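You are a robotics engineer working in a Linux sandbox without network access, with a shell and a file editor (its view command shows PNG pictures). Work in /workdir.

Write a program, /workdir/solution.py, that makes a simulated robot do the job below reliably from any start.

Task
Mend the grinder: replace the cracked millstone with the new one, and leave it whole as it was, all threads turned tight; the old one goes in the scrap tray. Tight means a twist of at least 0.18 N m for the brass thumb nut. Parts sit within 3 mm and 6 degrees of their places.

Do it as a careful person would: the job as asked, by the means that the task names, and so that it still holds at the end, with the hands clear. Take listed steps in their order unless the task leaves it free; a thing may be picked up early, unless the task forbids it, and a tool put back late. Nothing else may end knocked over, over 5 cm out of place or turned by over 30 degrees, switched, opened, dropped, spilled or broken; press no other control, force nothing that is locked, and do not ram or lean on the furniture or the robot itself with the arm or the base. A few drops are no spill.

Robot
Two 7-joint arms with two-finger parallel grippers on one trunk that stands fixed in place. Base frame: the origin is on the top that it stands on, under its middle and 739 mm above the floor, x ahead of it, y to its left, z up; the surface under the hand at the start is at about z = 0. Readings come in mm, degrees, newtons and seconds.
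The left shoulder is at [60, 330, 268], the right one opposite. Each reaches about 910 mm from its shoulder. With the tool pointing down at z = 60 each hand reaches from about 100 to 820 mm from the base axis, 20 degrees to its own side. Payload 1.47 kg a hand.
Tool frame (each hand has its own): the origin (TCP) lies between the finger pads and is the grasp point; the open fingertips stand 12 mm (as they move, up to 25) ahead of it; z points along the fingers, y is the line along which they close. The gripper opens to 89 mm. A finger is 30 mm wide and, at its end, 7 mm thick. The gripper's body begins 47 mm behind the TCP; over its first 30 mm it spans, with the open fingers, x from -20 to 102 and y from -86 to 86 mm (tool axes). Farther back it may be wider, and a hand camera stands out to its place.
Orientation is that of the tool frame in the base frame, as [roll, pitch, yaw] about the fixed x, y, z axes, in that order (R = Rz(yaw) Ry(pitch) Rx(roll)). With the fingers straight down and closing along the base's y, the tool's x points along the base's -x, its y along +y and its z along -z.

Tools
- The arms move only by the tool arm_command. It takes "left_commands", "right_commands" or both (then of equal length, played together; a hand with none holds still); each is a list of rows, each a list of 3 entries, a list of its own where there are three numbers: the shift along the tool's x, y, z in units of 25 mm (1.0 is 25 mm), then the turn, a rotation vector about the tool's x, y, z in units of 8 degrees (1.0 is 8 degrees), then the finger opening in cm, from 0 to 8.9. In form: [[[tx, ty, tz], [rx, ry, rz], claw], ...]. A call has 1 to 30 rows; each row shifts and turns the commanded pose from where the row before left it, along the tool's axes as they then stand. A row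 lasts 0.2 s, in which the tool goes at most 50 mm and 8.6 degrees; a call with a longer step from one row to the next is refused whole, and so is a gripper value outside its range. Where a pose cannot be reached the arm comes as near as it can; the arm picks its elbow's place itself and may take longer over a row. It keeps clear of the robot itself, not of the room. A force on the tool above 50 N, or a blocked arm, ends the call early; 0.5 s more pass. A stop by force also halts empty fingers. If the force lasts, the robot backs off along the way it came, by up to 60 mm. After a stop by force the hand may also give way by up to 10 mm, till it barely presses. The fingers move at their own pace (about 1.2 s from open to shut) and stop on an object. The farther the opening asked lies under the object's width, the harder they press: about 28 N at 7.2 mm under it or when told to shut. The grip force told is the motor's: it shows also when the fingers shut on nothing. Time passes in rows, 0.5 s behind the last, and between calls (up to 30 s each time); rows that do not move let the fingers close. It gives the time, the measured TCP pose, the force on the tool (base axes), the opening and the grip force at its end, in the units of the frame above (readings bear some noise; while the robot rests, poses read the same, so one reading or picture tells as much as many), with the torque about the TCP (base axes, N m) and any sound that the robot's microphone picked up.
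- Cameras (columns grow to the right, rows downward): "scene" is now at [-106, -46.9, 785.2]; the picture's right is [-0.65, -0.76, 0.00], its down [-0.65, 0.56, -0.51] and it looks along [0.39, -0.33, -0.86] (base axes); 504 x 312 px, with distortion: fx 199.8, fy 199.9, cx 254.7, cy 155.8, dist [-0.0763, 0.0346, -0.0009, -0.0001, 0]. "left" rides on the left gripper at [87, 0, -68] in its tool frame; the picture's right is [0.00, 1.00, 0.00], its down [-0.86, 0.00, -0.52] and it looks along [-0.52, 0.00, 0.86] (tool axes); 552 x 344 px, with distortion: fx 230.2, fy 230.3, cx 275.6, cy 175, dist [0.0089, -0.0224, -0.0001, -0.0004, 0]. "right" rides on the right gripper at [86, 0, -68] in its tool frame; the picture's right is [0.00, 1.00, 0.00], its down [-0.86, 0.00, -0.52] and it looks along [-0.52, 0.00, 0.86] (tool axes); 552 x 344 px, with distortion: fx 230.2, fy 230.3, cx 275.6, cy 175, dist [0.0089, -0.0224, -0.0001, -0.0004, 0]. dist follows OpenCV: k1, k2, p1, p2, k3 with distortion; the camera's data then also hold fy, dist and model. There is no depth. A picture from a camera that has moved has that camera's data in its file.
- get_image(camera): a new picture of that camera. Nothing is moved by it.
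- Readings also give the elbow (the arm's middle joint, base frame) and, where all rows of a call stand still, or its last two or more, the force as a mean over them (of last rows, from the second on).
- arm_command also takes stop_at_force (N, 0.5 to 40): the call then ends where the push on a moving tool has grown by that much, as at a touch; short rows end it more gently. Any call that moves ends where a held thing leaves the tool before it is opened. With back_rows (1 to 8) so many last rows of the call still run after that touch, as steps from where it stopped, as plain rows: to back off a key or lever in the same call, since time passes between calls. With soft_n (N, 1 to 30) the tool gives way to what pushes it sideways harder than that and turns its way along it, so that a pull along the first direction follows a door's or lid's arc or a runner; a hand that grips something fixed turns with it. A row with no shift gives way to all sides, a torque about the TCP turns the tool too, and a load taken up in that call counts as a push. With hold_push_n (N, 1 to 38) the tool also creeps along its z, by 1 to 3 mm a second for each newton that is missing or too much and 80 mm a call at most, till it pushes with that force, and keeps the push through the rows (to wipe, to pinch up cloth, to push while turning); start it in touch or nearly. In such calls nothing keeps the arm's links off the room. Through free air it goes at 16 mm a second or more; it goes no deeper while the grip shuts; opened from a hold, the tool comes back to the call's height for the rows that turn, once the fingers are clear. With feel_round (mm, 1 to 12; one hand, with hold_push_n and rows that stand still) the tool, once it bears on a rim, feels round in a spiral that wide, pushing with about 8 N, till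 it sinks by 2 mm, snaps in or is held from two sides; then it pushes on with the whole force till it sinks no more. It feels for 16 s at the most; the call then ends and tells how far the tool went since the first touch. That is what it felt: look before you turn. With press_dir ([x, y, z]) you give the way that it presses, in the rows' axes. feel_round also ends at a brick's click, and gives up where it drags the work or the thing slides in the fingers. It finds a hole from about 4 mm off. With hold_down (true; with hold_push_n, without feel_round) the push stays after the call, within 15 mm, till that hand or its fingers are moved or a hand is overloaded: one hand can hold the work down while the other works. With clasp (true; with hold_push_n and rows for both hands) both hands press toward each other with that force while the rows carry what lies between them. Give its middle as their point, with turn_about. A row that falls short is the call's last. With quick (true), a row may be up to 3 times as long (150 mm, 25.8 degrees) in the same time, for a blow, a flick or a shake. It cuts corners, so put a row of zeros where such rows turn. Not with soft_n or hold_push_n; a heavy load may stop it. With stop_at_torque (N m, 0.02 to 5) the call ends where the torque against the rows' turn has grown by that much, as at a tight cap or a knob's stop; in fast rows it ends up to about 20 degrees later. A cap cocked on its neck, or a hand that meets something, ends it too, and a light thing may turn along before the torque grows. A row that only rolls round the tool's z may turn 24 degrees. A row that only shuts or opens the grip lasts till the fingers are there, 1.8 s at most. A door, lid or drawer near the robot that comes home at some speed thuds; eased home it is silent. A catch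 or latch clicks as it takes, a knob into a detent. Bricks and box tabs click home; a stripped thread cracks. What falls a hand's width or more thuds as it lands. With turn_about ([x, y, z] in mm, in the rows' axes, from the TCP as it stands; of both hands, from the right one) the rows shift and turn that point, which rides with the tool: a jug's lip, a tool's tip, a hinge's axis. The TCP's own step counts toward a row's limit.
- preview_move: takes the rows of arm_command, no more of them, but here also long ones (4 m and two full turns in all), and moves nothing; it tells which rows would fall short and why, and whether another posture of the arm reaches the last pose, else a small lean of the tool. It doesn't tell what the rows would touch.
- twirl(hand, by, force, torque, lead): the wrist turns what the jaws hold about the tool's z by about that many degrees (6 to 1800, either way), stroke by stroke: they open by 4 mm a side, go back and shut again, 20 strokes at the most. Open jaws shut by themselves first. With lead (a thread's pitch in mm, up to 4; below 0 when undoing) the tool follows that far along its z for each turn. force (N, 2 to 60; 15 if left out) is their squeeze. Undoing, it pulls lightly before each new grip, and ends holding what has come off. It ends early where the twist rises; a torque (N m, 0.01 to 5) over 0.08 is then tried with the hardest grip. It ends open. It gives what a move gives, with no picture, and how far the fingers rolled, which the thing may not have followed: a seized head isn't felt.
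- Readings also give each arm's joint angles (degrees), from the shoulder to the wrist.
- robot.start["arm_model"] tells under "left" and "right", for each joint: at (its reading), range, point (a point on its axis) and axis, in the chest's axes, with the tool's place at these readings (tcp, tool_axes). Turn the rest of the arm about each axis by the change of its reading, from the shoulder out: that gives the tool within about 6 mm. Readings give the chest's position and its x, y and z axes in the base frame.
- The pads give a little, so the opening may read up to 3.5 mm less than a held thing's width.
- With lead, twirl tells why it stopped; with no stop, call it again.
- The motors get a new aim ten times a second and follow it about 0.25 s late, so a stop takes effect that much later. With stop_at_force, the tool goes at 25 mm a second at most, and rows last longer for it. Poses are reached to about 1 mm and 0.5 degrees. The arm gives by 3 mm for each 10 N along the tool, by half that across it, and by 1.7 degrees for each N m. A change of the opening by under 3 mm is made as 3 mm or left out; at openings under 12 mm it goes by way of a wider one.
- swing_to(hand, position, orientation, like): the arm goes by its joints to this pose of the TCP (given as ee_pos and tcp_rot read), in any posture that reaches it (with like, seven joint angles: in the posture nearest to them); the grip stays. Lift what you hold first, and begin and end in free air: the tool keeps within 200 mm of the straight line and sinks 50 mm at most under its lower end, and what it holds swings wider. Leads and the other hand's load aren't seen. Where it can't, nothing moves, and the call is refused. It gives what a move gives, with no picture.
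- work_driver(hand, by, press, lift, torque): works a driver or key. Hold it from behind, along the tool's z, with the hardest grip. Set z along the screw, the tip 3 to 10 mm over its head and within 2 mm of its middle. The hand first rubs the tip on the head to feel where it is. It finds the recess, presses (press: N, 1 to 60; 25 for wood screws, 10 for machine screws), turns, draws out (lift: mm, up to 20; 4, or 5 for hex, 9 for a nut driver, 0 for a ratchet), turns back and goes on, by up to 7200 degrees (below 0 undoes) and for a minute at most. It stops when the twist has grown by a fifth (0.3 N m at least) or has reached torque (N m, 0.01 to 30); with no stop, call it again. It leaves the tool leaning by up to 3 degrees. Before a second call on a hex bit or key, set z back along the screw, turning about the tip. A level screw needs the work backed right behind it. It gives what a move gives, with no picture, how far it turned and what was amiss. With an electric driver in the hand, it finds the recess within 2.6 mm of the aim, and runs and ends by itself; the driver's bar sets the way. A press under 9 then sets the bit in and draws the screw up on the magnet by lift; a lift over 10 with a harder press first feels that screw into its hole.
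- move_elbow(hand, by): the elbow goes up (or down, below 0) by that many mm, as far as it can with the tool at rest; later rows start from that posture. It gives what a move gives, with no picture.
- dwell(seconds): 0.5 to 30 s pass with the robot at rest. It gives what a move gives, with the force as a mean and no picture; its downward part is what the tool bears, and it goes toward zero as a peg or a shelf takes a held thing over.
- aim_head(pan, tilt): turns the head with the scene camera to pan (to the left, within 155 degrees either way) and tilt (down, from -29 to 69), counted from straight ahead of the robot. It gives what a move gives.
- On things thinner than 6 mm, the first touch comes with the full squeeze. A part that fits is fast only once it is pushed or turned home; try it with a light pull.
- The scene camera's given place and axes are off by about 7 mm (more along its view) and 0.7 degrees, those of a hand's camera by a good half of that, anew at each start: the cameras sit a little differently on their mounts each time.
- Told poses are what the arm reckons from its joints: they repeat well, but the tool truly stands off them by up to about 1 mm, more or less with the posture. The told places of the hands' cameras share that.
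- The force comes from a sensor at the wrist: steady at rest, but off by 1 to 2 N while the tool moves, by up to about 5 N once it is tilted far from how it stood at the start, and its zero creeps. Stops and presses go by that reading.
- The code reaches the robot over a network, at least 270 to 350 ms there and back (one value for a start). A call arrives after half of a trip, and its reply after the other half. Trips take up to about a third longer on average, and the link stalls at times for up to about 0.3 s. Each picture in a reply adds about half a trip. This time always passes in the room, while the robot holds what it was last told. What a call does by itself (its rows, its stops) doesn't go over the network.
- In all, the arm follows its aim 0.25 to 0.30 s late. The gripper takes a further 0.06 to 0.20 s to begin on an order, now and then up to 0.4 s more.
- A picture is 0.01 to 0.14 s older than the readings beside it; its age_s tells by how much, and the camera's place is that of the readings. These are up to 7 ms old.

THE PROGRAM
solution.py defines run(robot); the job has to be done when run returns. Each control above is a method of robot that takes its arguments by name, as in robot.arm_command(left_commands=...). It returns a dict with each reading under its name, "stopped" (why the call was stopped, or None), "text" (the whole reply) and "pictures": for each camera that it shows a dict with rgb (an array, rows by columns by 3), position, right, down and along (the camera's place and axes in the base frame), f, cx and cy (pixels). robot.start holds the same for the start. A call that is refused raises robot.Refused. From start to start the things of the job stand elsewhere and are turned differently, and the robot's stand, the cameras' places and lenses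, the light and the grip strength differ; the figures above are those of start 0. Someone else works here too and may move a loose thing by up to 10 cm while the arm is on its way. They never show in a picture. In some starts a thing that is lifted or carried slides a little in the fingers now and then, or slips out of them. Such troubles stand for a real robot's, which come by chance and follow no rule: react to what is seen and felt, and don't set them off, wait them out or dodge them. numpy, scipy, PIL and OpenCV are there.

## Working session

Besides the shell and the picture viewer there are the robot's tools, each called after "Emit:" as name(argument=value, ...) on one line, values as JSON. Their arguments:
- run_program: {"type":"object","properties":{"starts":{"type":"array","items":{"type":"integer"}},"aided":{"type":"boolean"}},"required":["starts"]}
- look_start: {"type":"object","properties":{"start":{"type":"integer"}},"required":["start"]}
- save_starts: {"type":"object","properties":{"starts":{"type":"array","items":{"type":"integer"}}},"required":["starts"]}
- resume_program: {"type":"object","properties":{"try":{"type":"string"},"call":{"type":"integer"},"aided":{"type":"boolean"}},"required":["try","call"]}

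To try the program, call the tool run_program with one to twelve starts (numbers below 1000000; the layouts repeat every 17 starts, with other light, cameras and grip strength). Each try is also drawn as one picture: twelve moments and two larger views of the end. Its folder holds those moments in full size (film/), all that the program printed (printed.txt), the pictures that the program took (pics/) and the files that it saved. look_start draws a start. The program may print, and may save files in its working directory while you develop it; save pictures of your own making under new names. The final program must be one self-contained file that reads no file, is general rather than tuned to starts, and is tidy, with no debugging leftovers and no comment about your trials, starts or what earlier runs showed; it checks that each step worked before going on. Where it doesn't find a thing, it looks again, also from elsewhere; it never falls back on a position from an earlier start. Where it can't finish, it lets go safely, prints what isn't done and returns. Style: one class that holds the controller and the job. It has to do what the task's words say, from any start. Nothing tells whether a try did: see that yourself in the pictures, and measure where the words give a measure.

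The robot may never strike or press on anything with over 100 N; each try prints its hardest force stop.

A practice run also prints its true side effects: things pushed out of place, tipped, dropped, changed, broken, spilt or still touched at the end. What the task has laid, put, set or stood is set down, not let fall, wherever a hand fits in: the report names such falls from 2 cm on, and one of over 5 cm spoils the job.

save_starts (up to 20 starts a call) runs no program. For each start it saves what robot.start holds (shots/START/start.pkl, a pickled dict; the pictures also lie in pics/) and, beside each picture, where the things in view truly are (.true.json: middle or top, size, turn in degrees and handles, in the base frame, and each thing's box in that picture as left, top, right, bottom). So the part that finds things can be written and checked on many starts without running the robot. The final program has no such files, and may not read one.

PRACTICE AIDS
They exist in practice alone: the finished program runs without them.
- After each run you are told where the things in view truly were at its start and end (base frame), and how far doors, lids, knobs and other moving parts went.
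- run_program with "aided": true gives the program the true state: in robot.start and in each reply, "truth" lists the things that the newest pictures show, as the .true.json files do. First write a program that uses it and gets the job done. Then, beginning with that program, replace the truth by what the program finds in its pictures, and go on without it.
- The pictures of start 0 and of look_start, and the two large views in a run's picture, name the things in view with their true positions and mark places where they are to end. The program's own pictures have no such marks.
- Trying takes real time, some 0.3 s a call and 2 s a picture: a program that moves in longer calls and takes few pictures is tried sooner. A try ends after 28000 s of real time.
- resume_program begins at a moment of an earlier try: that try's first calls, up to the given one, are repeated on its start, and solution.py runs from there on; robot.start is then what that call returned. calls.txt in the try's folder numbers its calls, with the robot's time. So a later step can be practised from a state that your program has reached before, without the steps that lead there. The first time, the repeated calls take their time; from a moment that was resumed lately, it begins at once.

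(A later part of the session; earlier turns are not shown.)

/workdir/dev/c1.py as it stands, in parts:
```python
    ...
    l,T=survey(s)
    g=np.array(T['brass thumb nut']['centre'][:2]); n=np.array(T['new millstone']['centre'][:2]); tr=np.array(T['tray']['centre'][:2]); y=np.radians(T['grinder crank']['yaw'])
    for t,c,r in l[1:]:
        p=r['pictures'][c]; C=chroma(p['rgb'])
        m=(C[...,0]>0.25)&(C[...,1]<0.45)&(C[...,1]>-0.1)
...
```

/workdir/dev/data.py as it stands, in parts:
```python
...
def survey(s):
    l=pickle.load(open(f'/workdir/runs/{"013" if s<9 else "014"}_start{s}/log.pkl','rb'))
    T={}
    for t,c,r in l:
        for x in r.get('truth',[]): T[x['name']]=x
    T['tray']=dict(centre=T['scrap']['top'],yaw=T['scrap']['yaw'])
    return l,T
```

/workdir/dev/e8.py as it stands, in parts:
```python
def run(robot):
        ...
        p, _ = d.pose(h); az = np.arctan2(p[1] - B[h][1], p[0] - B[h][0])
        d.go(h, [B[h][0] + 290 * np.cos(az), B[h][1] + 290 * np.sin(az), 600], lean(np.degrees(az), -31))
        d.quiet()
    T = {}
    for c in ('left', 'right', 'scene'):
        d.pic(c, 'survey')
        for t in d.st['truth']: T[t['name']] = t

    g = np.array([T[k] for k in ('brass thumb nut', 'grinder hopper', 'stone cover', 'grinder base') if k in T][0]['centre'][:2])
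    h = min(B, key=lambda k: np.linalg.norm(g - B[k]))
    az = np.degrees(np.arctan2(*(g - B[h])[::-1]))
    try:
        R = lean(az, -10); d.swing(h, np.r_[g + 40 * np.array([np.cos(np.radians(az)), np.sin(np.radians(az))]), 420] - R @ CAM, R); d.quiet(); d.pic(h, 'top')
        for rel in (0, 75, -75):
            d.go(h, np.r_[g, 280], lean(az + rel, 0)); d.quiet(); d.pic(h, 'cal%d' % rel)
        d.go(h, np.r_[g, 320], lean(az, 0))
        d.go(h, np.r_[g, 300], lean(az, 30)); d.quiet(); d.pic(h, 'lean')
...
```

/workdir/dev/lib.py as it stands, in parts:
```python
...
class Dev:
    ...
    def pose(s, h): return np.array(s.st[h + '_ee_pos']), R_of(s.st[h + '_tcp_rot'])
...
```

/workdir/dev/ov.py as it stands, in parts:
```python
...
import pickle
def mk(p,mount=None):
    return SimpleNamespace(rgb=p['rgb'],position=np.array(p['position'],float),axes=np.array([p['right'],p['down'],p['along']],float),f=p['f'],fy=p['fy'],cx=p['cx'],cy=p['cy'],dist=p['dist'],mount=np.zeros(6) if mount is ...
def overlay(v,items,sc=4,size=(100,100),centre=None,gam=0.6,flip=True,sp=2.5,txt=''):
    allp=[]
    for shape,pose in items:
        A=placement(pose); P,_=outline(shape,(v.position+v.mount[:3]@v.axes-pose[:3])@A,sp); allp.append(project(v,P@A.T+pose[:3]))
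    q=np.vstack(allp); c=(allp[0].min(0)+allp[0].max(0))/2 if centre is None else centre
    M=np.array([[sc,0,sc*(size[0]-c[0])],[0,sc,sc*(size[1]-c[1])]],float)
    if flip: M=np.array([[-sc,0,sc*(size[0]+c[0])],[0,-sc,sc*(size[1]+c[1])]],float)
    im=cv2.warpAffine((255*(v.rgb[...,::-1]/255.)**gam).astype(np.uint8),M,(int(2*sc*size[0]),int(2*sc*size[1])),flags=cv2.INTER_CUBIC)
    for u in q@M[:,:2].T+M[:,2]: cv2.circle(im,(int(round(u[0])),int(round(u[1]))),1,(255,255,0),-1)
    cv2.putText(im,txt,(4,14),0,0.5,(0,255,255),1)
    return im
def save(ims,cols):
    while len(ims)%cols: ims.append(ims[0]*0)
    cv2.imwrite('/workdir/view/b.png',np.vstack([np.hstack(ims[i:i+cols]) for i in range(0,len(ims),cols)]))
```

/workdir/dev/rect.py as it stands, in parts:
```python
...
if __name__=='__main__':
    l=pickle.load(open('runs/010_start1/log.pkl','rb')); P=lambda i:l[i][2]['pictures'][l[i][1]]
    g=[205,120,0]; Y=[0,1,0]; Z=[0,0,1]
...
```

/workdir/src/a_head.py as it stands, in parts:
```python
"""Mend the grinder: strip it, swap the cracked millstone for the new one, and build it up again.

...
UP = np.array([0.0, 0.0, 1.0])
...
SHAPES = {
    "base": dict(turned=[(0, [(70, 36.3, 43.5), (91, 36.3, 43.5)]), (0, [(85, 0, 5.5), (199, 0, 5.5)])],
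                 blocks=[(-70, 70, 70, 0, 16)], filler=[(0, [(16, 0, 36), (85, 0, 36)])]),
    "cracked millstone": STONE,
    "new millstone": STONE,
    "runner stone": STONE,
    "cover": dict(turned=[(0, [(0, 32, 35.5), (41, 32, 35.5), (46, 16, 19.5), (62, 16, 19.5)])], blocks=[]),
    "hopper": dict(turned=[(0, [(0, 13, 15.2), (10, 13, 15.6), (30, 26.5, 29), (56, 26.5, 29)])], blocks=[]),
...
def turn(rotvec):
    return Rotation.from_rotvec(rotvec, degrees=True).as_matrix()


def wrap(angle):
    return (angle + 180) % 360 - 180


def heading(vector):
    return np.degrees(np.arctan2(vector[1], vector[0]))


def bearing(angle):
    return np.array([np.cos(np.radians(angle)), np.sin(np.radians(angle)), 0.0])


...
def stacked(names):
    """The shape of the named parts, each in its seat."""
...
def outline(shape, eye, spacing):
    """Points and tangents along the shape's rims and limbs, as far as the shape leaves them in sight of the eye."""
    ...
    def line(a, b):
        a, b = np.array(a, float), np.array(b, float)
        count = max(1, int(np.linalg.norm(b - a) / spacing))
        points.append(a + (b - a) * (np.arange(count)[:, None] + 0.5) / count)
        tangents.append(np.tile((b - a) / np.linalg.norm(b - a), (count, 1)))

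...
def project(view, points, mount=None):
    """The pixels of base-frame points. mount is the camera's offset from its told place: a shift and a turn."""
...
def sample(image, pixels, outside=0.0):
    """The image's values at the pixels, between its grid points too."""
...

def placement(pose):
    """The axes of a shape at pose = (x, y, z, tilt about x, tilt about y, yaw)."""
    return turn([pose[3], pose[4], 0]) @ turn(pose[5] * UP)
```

View /workdir/view/b.png

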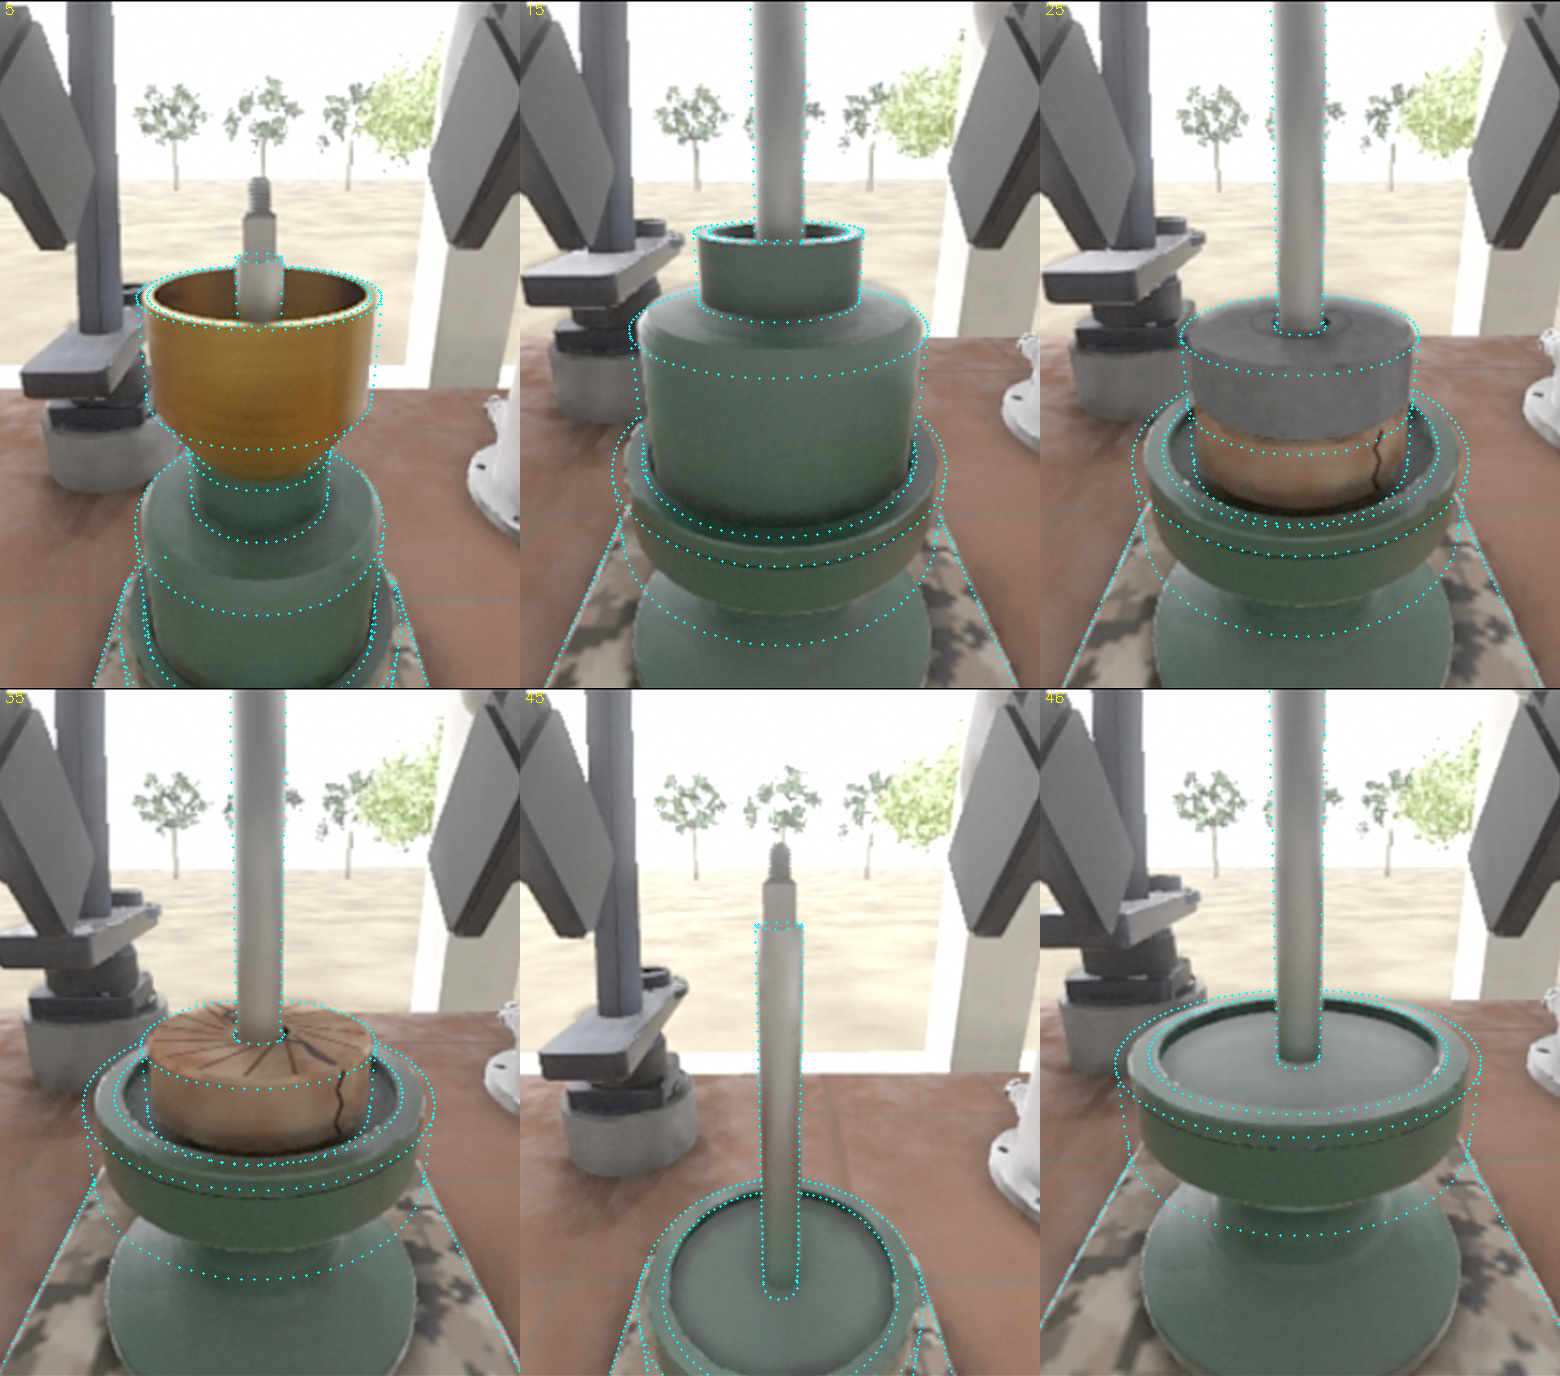

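```bash
cd /workdir; python - <<'E'
s=open('src/a_head.py').read()
s=s[:s.index('def placement(pose)')]
s+='''def upright(position, yaw=0.0):
    """The pose (origin, axes) of a thing that stands level."""
    return np.array(position, float), turn(yaw * UP)


def shifted(pose, step):
    """The pose after a step (shift, rotation vector) in its own axes."""
    return pose[0] + pose[1] @ step[:3], pose[1] @ turn(step[3:])


def fingertip(opening):
    """How far the fingertips stand ahead of the TCP."""
    return np.interp(opening, [0, 28, 58, 71, 89], [25, 24.8, 21.2, 18.2, 12])


def in_sight(view, shape, pose, spacing):
    """The outline of the posed shape, in its own axes, that lies in the picture and not behind the fingers."""
    origin, axes = pose
    eye = view.position + view.mount[:3] @ view.axes
    points, tangents = outline(shape, (eye - origin) @ axes, spacing)
    world = points @ axes.T + origin
    pixels = project(view, world)
    keep = (pixels > 5).all(1) & (pixels < np.array(view.rgb.shape[1::-1]) - 6).all(1)
    if view.tool is not None:
        rays = world - eye
        length = np.linalg.norm(rays, axis=1, keepdims=True)
        along = np.minimum(np.linspace(50, 150, 34), length)[..., None] * (rays / length)[:, None]
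        x, y, z = np.moveaxis((eye + along - view.tool[0]) @ view.tool[1], -1, 0)
        depth = fingertip(view.opening) - z
        side = np.abs(y) - view.opening / 2
        keep &= ~((np.abs(x) < 17) & (depth > -2) & (side > -1.5) & (side < 10 + 0.25 * depth)).any(1)
    return points[keep], tangents[keep]


def across(view, world, tangents):
    """The pixels of edge points, and the directions across the edge there."""
    pixels = project(view, world)
    along = project(view, world + 0.5 * tangents) - pixels
    along /= np.linalg.norm(along, axis=-1, keepdims=True) + 1e-9
    return pixels, np.stack([-along[..., 1], along[..., 0]], -1)


def edge_field(rgb):
    """The structure tensor of the picture's colours, relative to the local brightness."""
    image = cv2.GaussianBlur(rgb.astype(np.float32), (0, 0), 0.9)
    scale = 1 / (cv2.GaussianBlur(image.mean(-1), (0, 0), 3) + 25)[..., None]
    gx, gy = (cv2.Sobel(image, cv2.CV_32F, dx, 1 - dx) * scale / 8 for dx in (1, 0))
    return np.stack([(gx * gx).sum(-1), (gx * gy).sum(-1), (gy * gy).sum(-1)], -1)


def edge_scores(views, shape, pose, steps):
    """For each step from the pose, the share of the shape's outline that falls on edges of the pictures."""
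    total, count = np.zeros(len(steps)), 0
    turns = np.swapaxes(pose[1] @ turn(steps[:, 3:]), 1, 2)
    origins = pose[0] + steps[:, :3] @ pose[1].T
    for view in views:
        points, tangents = in_sight(view, shape, pose, 5.0)
        if len(points):
            pixels, normals = across(view, points @ turns + origins[:, None], tangents @ turns)
            xx, xy, yy = np.moveaxis(sample(view.edges, pixels), -1, 0)
            square = xx * normals[..., 0] ** 2 + 2 * xy * normals[..., 0] * normals[..., 1] + yy * normals[..., 1] ** 2
            strength = np.sqrt(np.abs(square)) - np.sqrt(np.abs(xx + yy - square))
            total += np.tanh(np.maximum(strength, 0) / 0.06).sum(1)
            count += len(points)
    return total / max(count, 1)


def nearest_edges(view, pixels, normals, width):
    """For each edge point, the distance in pixels to the picture's nearest clear edge, and how clear that is."""
    offsets = np.arange(-4.5, 4.6, 0.5)
    tangents = np.stack([normals[:, 1], -normals[:, 0]], -1)
    strip = (pixels[:, None, None] + offsets[:, None, None] * normals[:, None, None]
             + np.arange(-2, 3)[:, None] * tangents[:, None, None])
    profile = ndimage.gaussian_filter1d(sample(view.rgb, strip).mean(2), 1.0, axis=1)
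    slope = np.linalg.norm(np.gradient(profile, 0.5, axis=1), axis=-1) / (profile.mean((1, 2))[:, None] + 25)
    before, here, after = slope[:, :-2], slope[:, 1:-1], slope[:, 2:]
    peaks = (here >= before) & (here > after)
    merit = peaks * np.sqrt(here) * np.exp(-0.5 * (offsets[1:-1] / width) ** 2)
    index = np.arange(len(pixels)), merit.argmax(1)
    a, b, c = before[index], here[index], after[index]
    distance = offsets[1:-1][index[1]] + 0.25 * (a - c) / np.minimum(a - 2 * b + c, -1e-9)
    return np.where(peaks[index], distance, 0), peaks[index] * b * b / (b * b + 0.06 ** 2)


def fit(views, shape, pose, slack, start=None, mount_slack=None):
    """Lay the shape's outline on the pictures' edges.

    slack tells how far the pose may give along and about its own axes, start is a first step from it; with
    mount_slack the camera's mount is fitted too. Gives the pose, the share of the outline on edges and the mount.
    """
    spread = np.r_[slack, np.zeros(6) if mount_slack is None else mount_slack]
    free = np.flatnonzero(spread)
    state = np.r_[np.zeros(6) if start is None else start, views[0].mount]
    support = 0.0

    def pixels_at(view, points, values):
        origin, axes = shifted(pose, values[:6])
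        return project(view, points @ axes.T + origin, None if mount_slack is None else values[6:])

    for width in (2.5, 2.0, 1.5, 1.2, 1.0, 1.0):
        slopes, gaps, clarity = [], [], []
        for view in views:
            points, tangents = in_sight(view, shape, shifted(pose, state[:6]), 2.0)
            if not len(points):
                continue
            pixels = pixels_at(view, points, state)
            along = pixels_at(view, points + 0.5 * tangents, state) - pixels
            normals = along[:, ::-1] * [-1, 1] / (np.linalg.norm(along, axis=1, keepdims=True) + 1e-9)
            gap, clear = nearest_edges(view, pixels, normals, width)
            slopes.append(np.transpose([((pixels_at(view, points, state + 0.01 * np.eye(12)[i]) - pixels)
                                         * normals).sum(1) / 0.01 for i in free]))
            gaps.append(gap)
            clarity.append(clear * np.minimum(np.linalg.norm(along, axis=1), 1))
        if not gaps:
            break
        slopes, gaps, clarity = np.vstack(slopes), np.concatenate(gaps), np.concatenate(clarity)
        step = np.zeros(len(free))
        for _ in range(8):
            weights = clarity / (1 + ((gaps - slopes @ step) / (0.45 * width)) ** 2) ** 2
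            step = np.linalg.solve(slopes.T * weights @ slopes + np.diag(spread[free] ** -2.0),
                                   slopes.T @ (weights * gaps) - state[free] / spread[free] ** 2)
        state[free] += step
        support = np.mean((np.abs(gaps - slopes @ step) < 0.8) * (clarity > 0.12))
    return shifted(pose, state[:6]), support, state[6:]


def lattice(*ranges):
    """All steps on a grid; each range is (reach to either side, spacing), or None where the step stays zero."""
    axes = [np.zeros(1) if r is None else np.arange(-int(r[0] / r[1]), int(r[0] / r[1]) + 1) * r[1] for r in ranges]
    axes += [np.zeros(1)] * (6 - len(axes))
    return np.stack(np.meshgrid(*axes, indexing="ij"), -1).reshape(-1, 6)
'''
open('src/a_head.py','w').write(s)
s=open('dev/ov.py').read()
s=s.replace("def mk(p,mount=None):\n    return SimpleNamespace(rgb=p['rgb'],","""CT=np.array([[0,1,0],[-0.857,0,-0.5153],[-0.5153,0,0.857]])
def mk(p,mount=None,opening=None):
    v=mk0(p,mount); v.edges=edge_field(v.rgb); v.tool=None; v.opening=opening
    if opening is not None:
        R=Rotation.from_matrix(v.axes.T@CT).as_matrix(); v.tool=(v.position-R@[86.5,0,-68],R)
    return v
def mk0(p,mount=None):
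    return SimpleNamespace(rgb=p['rgb'].astype(np.float32),""")
s=s.replace("A=placement(pose); P,_=outline(shape,(v.position+v.mount[:3]@v.axes-pose[:3])@A,sp); allp.append(project(v,P@A.T+pose[:3]))","P,_=in_sight(v,shape,pose,sp); allp.append(project(v,P@pose[1].T+pose[0]))")
open('dev/ov.py','w').write(s)
E
cat > dev/t1.py <<'E'
import sys; sys.path[:0]=['dev','src']
from ov import *; from data import *
import time
sh=stacked(['base','cracked millstone','runner stone','cover','hopper','crank','nut'])
ims=[]; M={}
for s in range(17):
    l,T=survey(s); g=np.array(T['brass thumb nut']['centre'][:2]); yaw=T['grinder base']['yaw']
    vs=[mk(r['pictures'][c],opening=89) for t,c,r in l if t in('cal0','cal75','cal-75','lean')]
    t0=time.time(); pose=upright([*g,0],yaw)
    # coarse mount shift
    def score(m):
        for v in vs: v.mount=m
        return edge_scores(vs,sh,pose,np.zeros((1,6)))[0]
    best=np.zeros(6); cands=[]
    st=lattice((9,1.5),(9,1.5),(8,4))
    tot=0
    for v in vs:
        v.mount=np.zeros(6); stp=st.copy(); stp[:,:3]=-(st[:,:3]@v.axes)@pose[1]; tot=tot+edge_scores([v],sh,pose,stp)
    m=st[tot.argmax()]
    for k in range(2):
        for v in vs: v.mount=m
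        p,sup,m=fit(vs,sh,pose,[3,3,0.7,0,0,3],mount_slack=[4,4,4,.5,.5,.5])
    for v in vs: v.mount=m
    M[s]=m
    print(s,(p[0]-pose[0]).round(2),round(wrap(heading(p[1][:,0])-yaw),2),round(sup,2),m.round(2),round(time.time()-t0,1))
    if s in (1,8,9): ims+=[overlay(v,[(sh,p)],sc=3,size=(70,80),centre=project(v,np.array([*g,170.])),sp=3) for v in vs]
save(ims,4); pickle.dump(M,open('dev/mounts.pkl','wb'))
E
python dev/t1.py
```

```text
0 [-0.64 -0.38  0.65] -0.16 0.71 [ 1.55  2.85  4.1   0.41  0.53 -0.13] 3.3
1 [-1.72  0.66  0.84] -0.2 0.69 [-1.17 -0.14 -3.71 -0.36  0.4   0.08] 3.4
2 [0.32 0.21 0.17] -0.38 0.66 [ 2.16 -0.29  1.54 -0.07  0.03 -0.45] 3.5
3 [0.29 0.07 0.99] -0.5 0.66 [-1.72 -1.69 -3.08 -0.22  0.19 -0.09] 3.4
4 [ 0.63 -0.08  0.78] -0.66 0.62 [-0.76  2.72  1.45  0.11 -0.09 -0.01] 3.3
5 [ 0.22 -0.18  0.29] -0.21 0.71 [1.65 2.86 1.42 0.2  0.45 0.3 ] 3.2
6 [-0.02  0.13 -0.07] -0.2 0.72 [-3.03  2.52  4.57 -0.11 -0.15  0.22] 3.3
7 [0.05 0.01 0.65] -0.23 0.62 [ 0.34  0.04  1.7  -0.06  0.23 -0.11] 3.3
8 [-0.07 -1.3   0.77] 0.18 0.69 [ 5.67  5.25  5.42 -0.04 -0.01 -0.01] 3.3
9 [0.71 0.45 0.92] -0.19 0.72 [ 0.57 -1.12 11.67 -0.36  0.61  0.  ] 3.4
10 [-0.05 -0.7   0.68] -0.48 0.64 [-2.84 -2.81  3.07 -0.06 -0.27  0.06] 3.2
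11 [-1.34 -1.11  0.35] 0.08 0.72 [ 1.1   1.22  6.12 -0.26 -0.   -0.17] 3.3
12 [-1.31 -0.53  0.3 ] -0.0 0.65 [-0.08 -0.42 -4.2   0.14  0.27 -0.44] 3.1
13 [ 0.63 -1.04  0.42] -0.18 0.72 [-1.54  1.8   0.41 -0.05  0.56 -0.16] 3.1
14 [0.58 0.34 0.73] -0.23 0.7 [  3.09   3.65 -10.79  -0.32  -0.18   0.16] 3.2
15 [ 0.19 -0.26  0.26] -0.13 0.71 [ 2.6  -3.36  0.89  0.27  0.11  0.19] 2.9
16 [-1.1  -0.05  0.58] -0.06 0.68 [-0.34  2.89  1.85 -0.35  0.03 -0.09] 2.9
```

View /workdir/view/b.png

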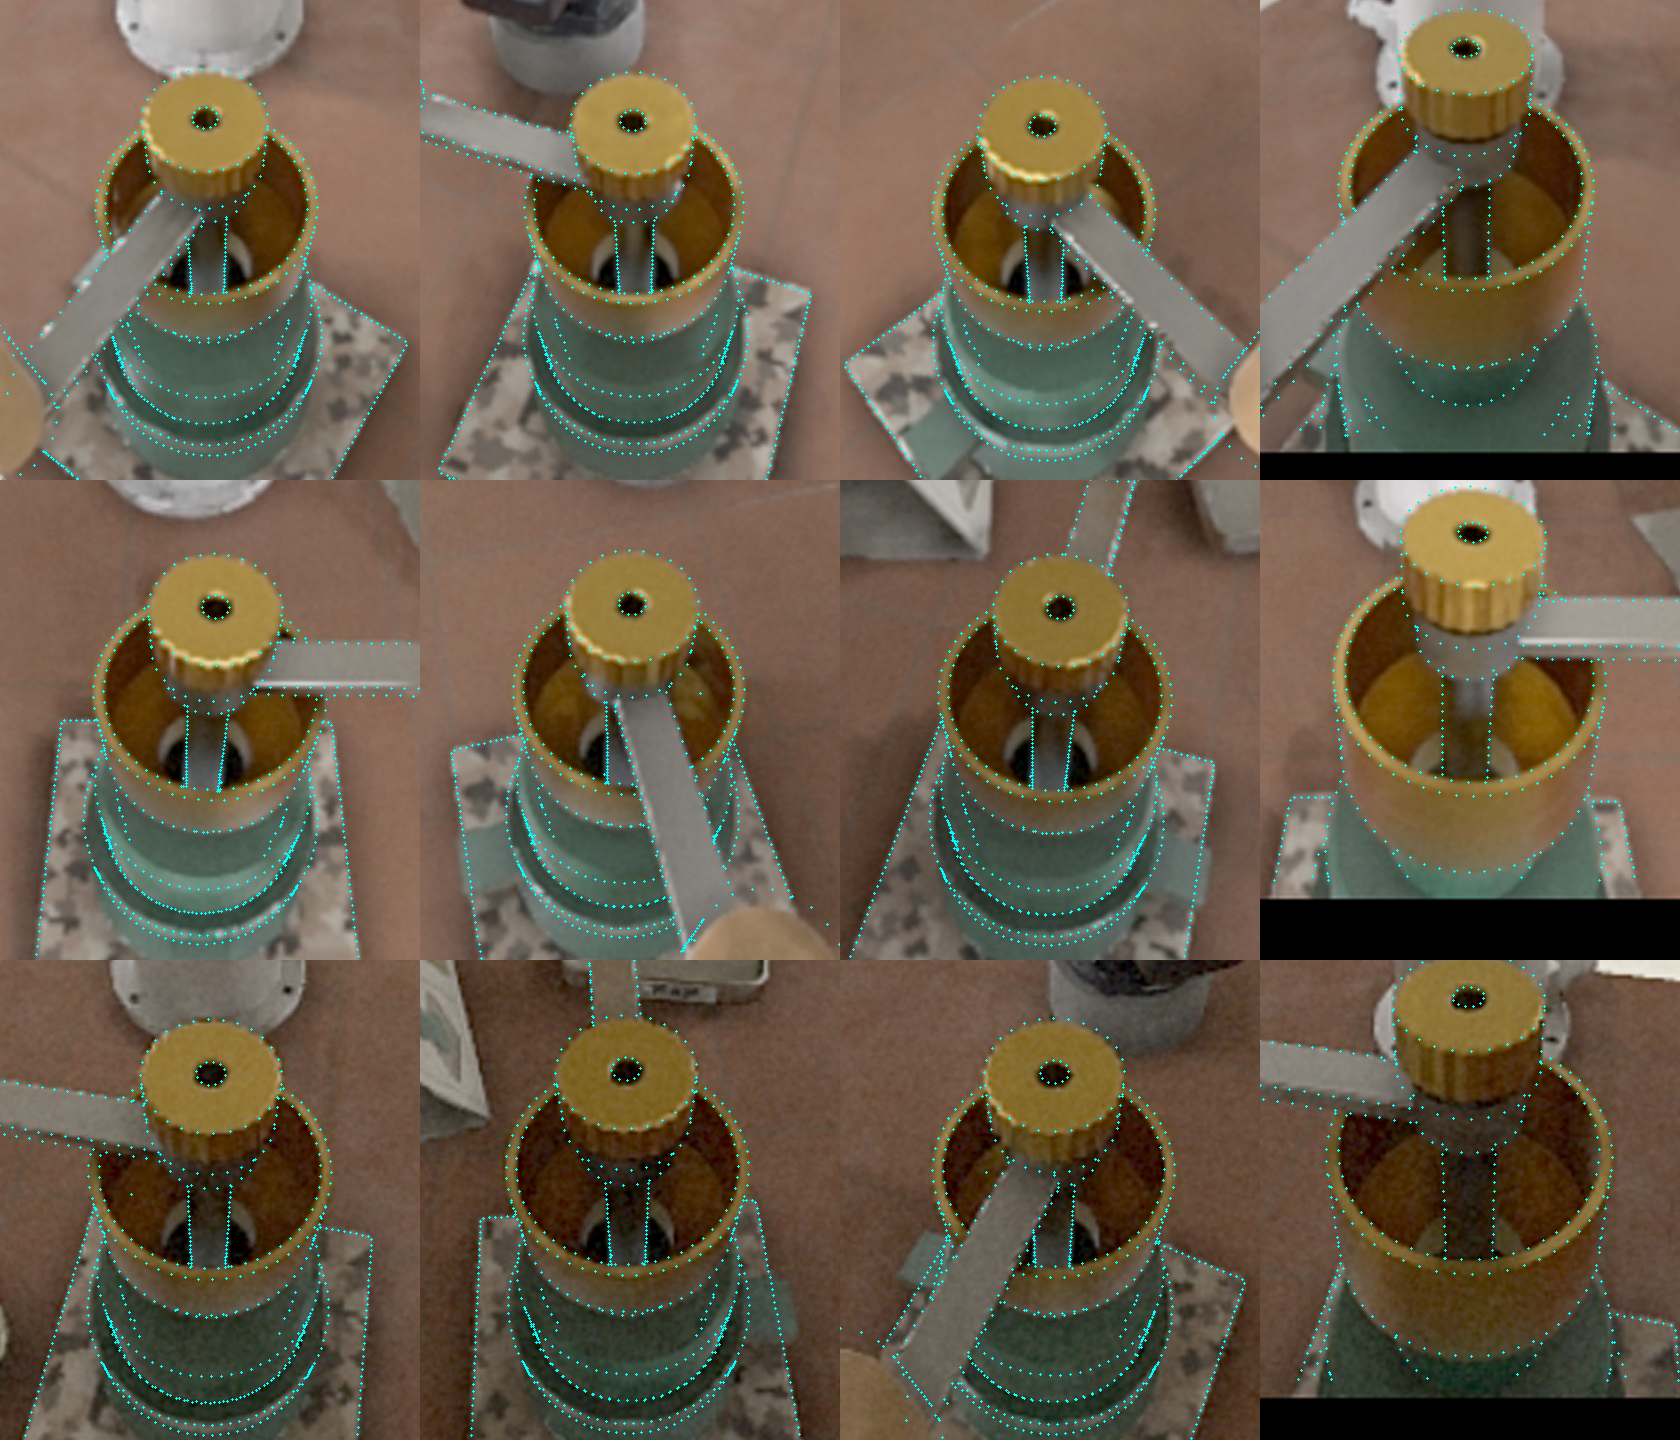

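```bash
cd /workdir; cat > dev/t2.py <<'E'
import sys; sys.path[:0]=['dev','src']
from ov import *
M=pickle.load(open('dev/mounts.pkl','rb'))
l=pickle.load(open('runs/010_start1/log.pkl','rb'))
V=lambda i,o=89:mk(l[i][2]['pictures'][l[i][1]],M[1],o)
S=['base','cracked millstone','runner stone','cover','hopper']
def hough(vs,c,rr,zz,half=75):
    R,Z=np.meshgrid(np.arange(*rr,0.25),np.arange(zz[1],zz[0],-0.25)); out=[]
    for v in vs:
        az=heading(v.position-c); acc=0
        A=np.arange(-half,half+1,5.)
        for a in A:
            sp=bearing(az+a); W=c+R[...,None]*sp+Z[...,None]*UP
            px,n=across(v,W,np.cross(UP,sp)); xx,xy,yy=np.moveaxis(sample(v.edges,px),-1,0)
            sq=xx*n[...,0]**2+2*xy*n[...,0]*n[...,1]+yy*n[...,1]**2
            acc=acc+np.tanh(np.maximum(np.sqrt(abs(sq))-np.sqrt(abs(xx+yy-sq)),0)/0.06)
        out.append(acc/len(A))
    im=cv2.resize((np.clip(np.stack(out[:3],-1),0,1)**1.3*255).astype(np.uint8),None,fx=2,fy=2)
    for z in range(int(np.ceil(zz[0]/5)*5),zz[1],5): y=int((zz[1]-z)*8); cv2.line(im,(0,y),(im.shape[1],y),(90,90,90),1); cv2.putText(im,str(z),(0,y-2),0,0.4,(255,255,255))
    for r in range(int(np.ceil(rr[0]/5)*5),rr[1],5): x=int((r-rr[0])*8); cv2.line(im,(x,0),(x,im.shape[0]),(90,90,90),1); cv2.putText(im,str(r),(x,12),0,0.4,(255,255,255))
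    return im
ims=[]
for idx,n,zz in (((4,5,6),5,(110,200)),((14,15,16),4,(65,155)),((24,25,26),3,(40,130)),((44,45,46),1,(10,100))):
    vs=[V(i) for i in idx]; p,sup,_=fit(vs,stacked(S[:n]),upright([203.5,120.5,0.5],-90),[2,2,1,0,0,2]); print(p[0],sup)
    ims.append(hough(vs,p[0],(8,58),zz))
save(ims,4)
E
python dev/t2.py
```

```text
[203.22032084 120.43949131   0.77719959] 0.6166941241076331
[203.31127298 120.88147668   1.10545518] 0.5574792243767313
[ 2.02927720e+02  1.20766530e+02 -1.65147058e-01] 0.5682432432432433
[2.03472096e+02 1.20817851e+02 1.17886621e-02] 0.5584070796460177
```

View /workdir/view/b.png

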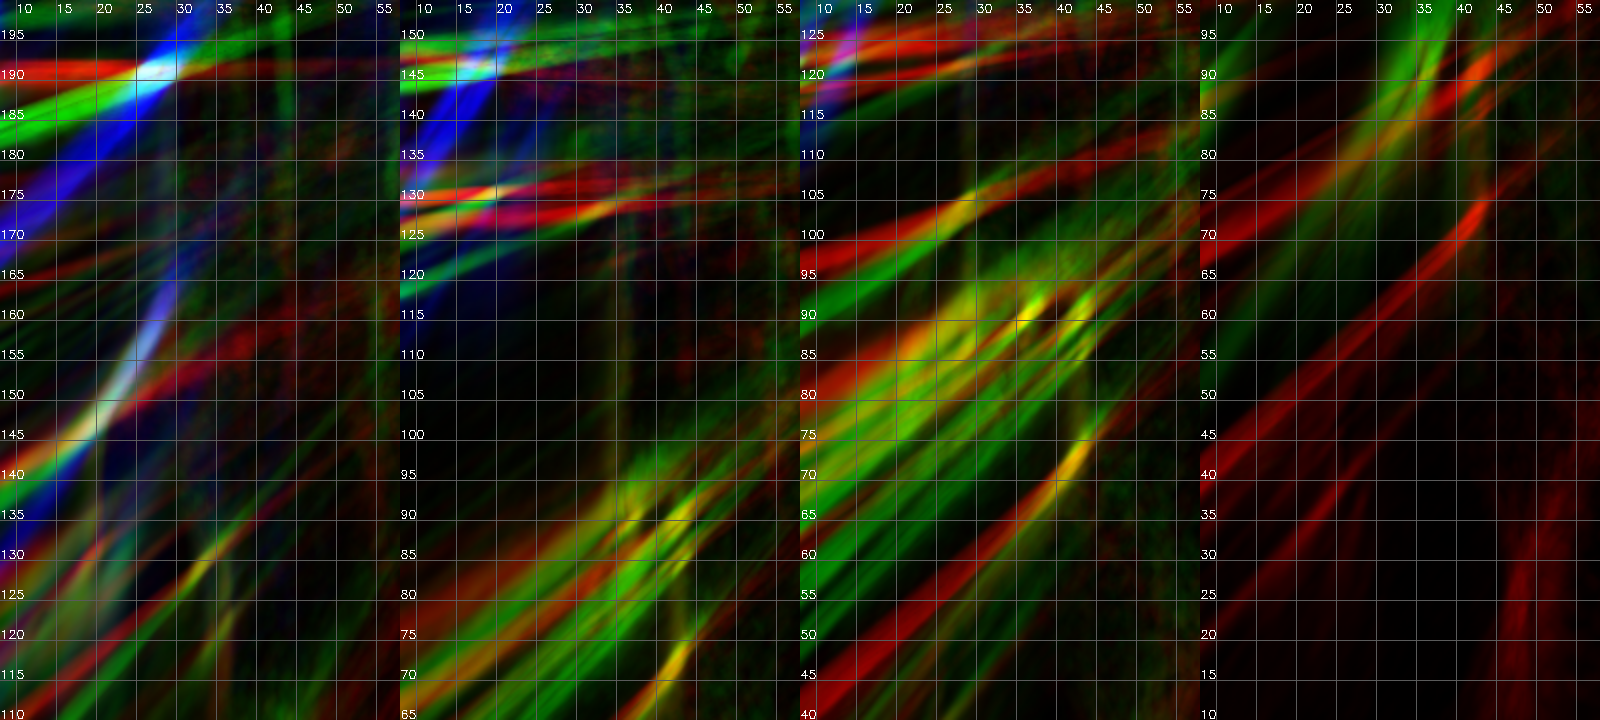

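```bash
cd /workdir; python - <<'E'
s=open('src/a_head.py').read()
s=s.replace("""turned=[(0, [(70, 36.3, 43.5), (91, 36.3, 43.5)]), (0, [(85, 0, 5.5), (199, 0, 5.5)])],
                 blocks=[(-70, 70, 70, 0, 16)], filler=[(0, [(16, 0, 36), (85, 0, 36)])]),""","""turned=[(0, [(73, 36.3, 42.3), (91, 36.3, 42.3)]), (0, [(85, 0, 5.5), (199, 0, 5.5)])],
                 blocks=[(-70, 70, 70, 0, 16)], filler=[(0, [(16, 0, 50), (24, 0, 50), (50, 0, 24), (73, 0, 24), (73.1, 0, 37), (85, 0, 37)])]),""")
s=s.replace("[(0, 32, 35.5), (41, 32, 35.5), (46, 16, 19.5), (62, 16, 19.5)]","[(0, 32, 35.5), (38, 32, 35.5), (44, 30, 33), (46, 16, 19.5), (62, 16, 19.5)]")
open('src/a_head.py','w').write(s)
E
cat > dev/t3.py <<'E'
import sys; sys.path[:0]=['dev','src']
from ov import *
M=pickle.load(open('dev/mounts.pkl','rb'))
l=pickle.load(open('runs/010_start1/log.pkl','rb'))
V=lambda i,o=89:mk(l[i][2]['pictures'][l[i][1]],M[1],o)
ims=[]
for i,name,tn,o in ((9,'hopper','hopper',58),(19,'cover','cover',71),(29,'runner stone','runner',58),(39,'cracked millstone','cracked',58),(13,'hopper','hopper',89),(23,'cover','cover',89),(33,'runner stone','runner',89),(2,'crank','crank',40)):
    t=[t for t in l[i][2]['truth'] if tn in t['name']][0]; v=V(i,o); c=np.array(t['centre'])-[0,0,t['size'][2]/2]
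    yaw=0
    if name=='crank': yaw=t['yaw']; c=c-36*bearing(yaw)
    pose=upright(c,yaw); sh=stacked([]); sh={**sh,**SHAPES[name]}
    st=lattice((5,1),(5,1),(2,1)); sc=edge_scores([v],sh,pose,st)
    p,sup,_=fit([v],sh,pose,[3,3,2,1 if o<80 else 0,3 if o<80 else 0,3*(name=='crank')],st[sc.argmax()])
    print(name,c,t['tilt'],p[0].round(2),Rotation.from_matrix(p[1]).as_rotvec(degrees=True).round(1),round(sup,2),sc.max().round(2),np.median(sc).round(2),v.tool[0].round(1))
    ims.append(overlay(v,[(sh,p)],sc=2.2,size=(95,105),txt=name))
save(ims,4)
E
python dev/t3.py
```

```text
hopper [205. 120. 231.] 1 [204.1  120.75 231.96] [ 0.  -1.4  0. ] 0.67 0.72 0.46 [204.  120.7 289.5]
cover [206. 120. 230.] 0 [203.51 120.86 230.78] [-0.1  0.7  0. ] 0.76 0.72 0.37 [204.3 121.1 281.1]
runner stone [205. 120. 229.] 1 [202.42 120.93 230.19] [-0.4 -0.6  0. ] 0.74 0.82 0.43 [203.7 121.2 260. ]
cracked millstone [205. 120. 230.] 0 [202.69 120.37 231.81] [-0.1  1.3  0. ] 0.68 0.75 0.48 [204.8 120.5 267.2]
hopper [450. 301.   0.] 0 [448.12 301.24   1.17] [0. 0. 0.] 0.77 0.83 0.45 [448.4 301.1 121.1]
cover [401. 220.   0.] 0 [399.12 220.67   0.61] [0. 0. 0.] 0.58 0.76 0.4 [398.7 221.2 119.9]
runner stone [329. 330.   0.] 0 [325.14 330.98  -1.17] [0. 0. 0.] 0.69 0.87 0.39 [330.5 330.4 119.4]
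crank [389.22667025 410.68251438   0.        ] 0 [386.76 411.89   1.97] [-0.4  3.1 14.9] 0.83 0.82 0.37 [418.2 420.8 100. ]
```

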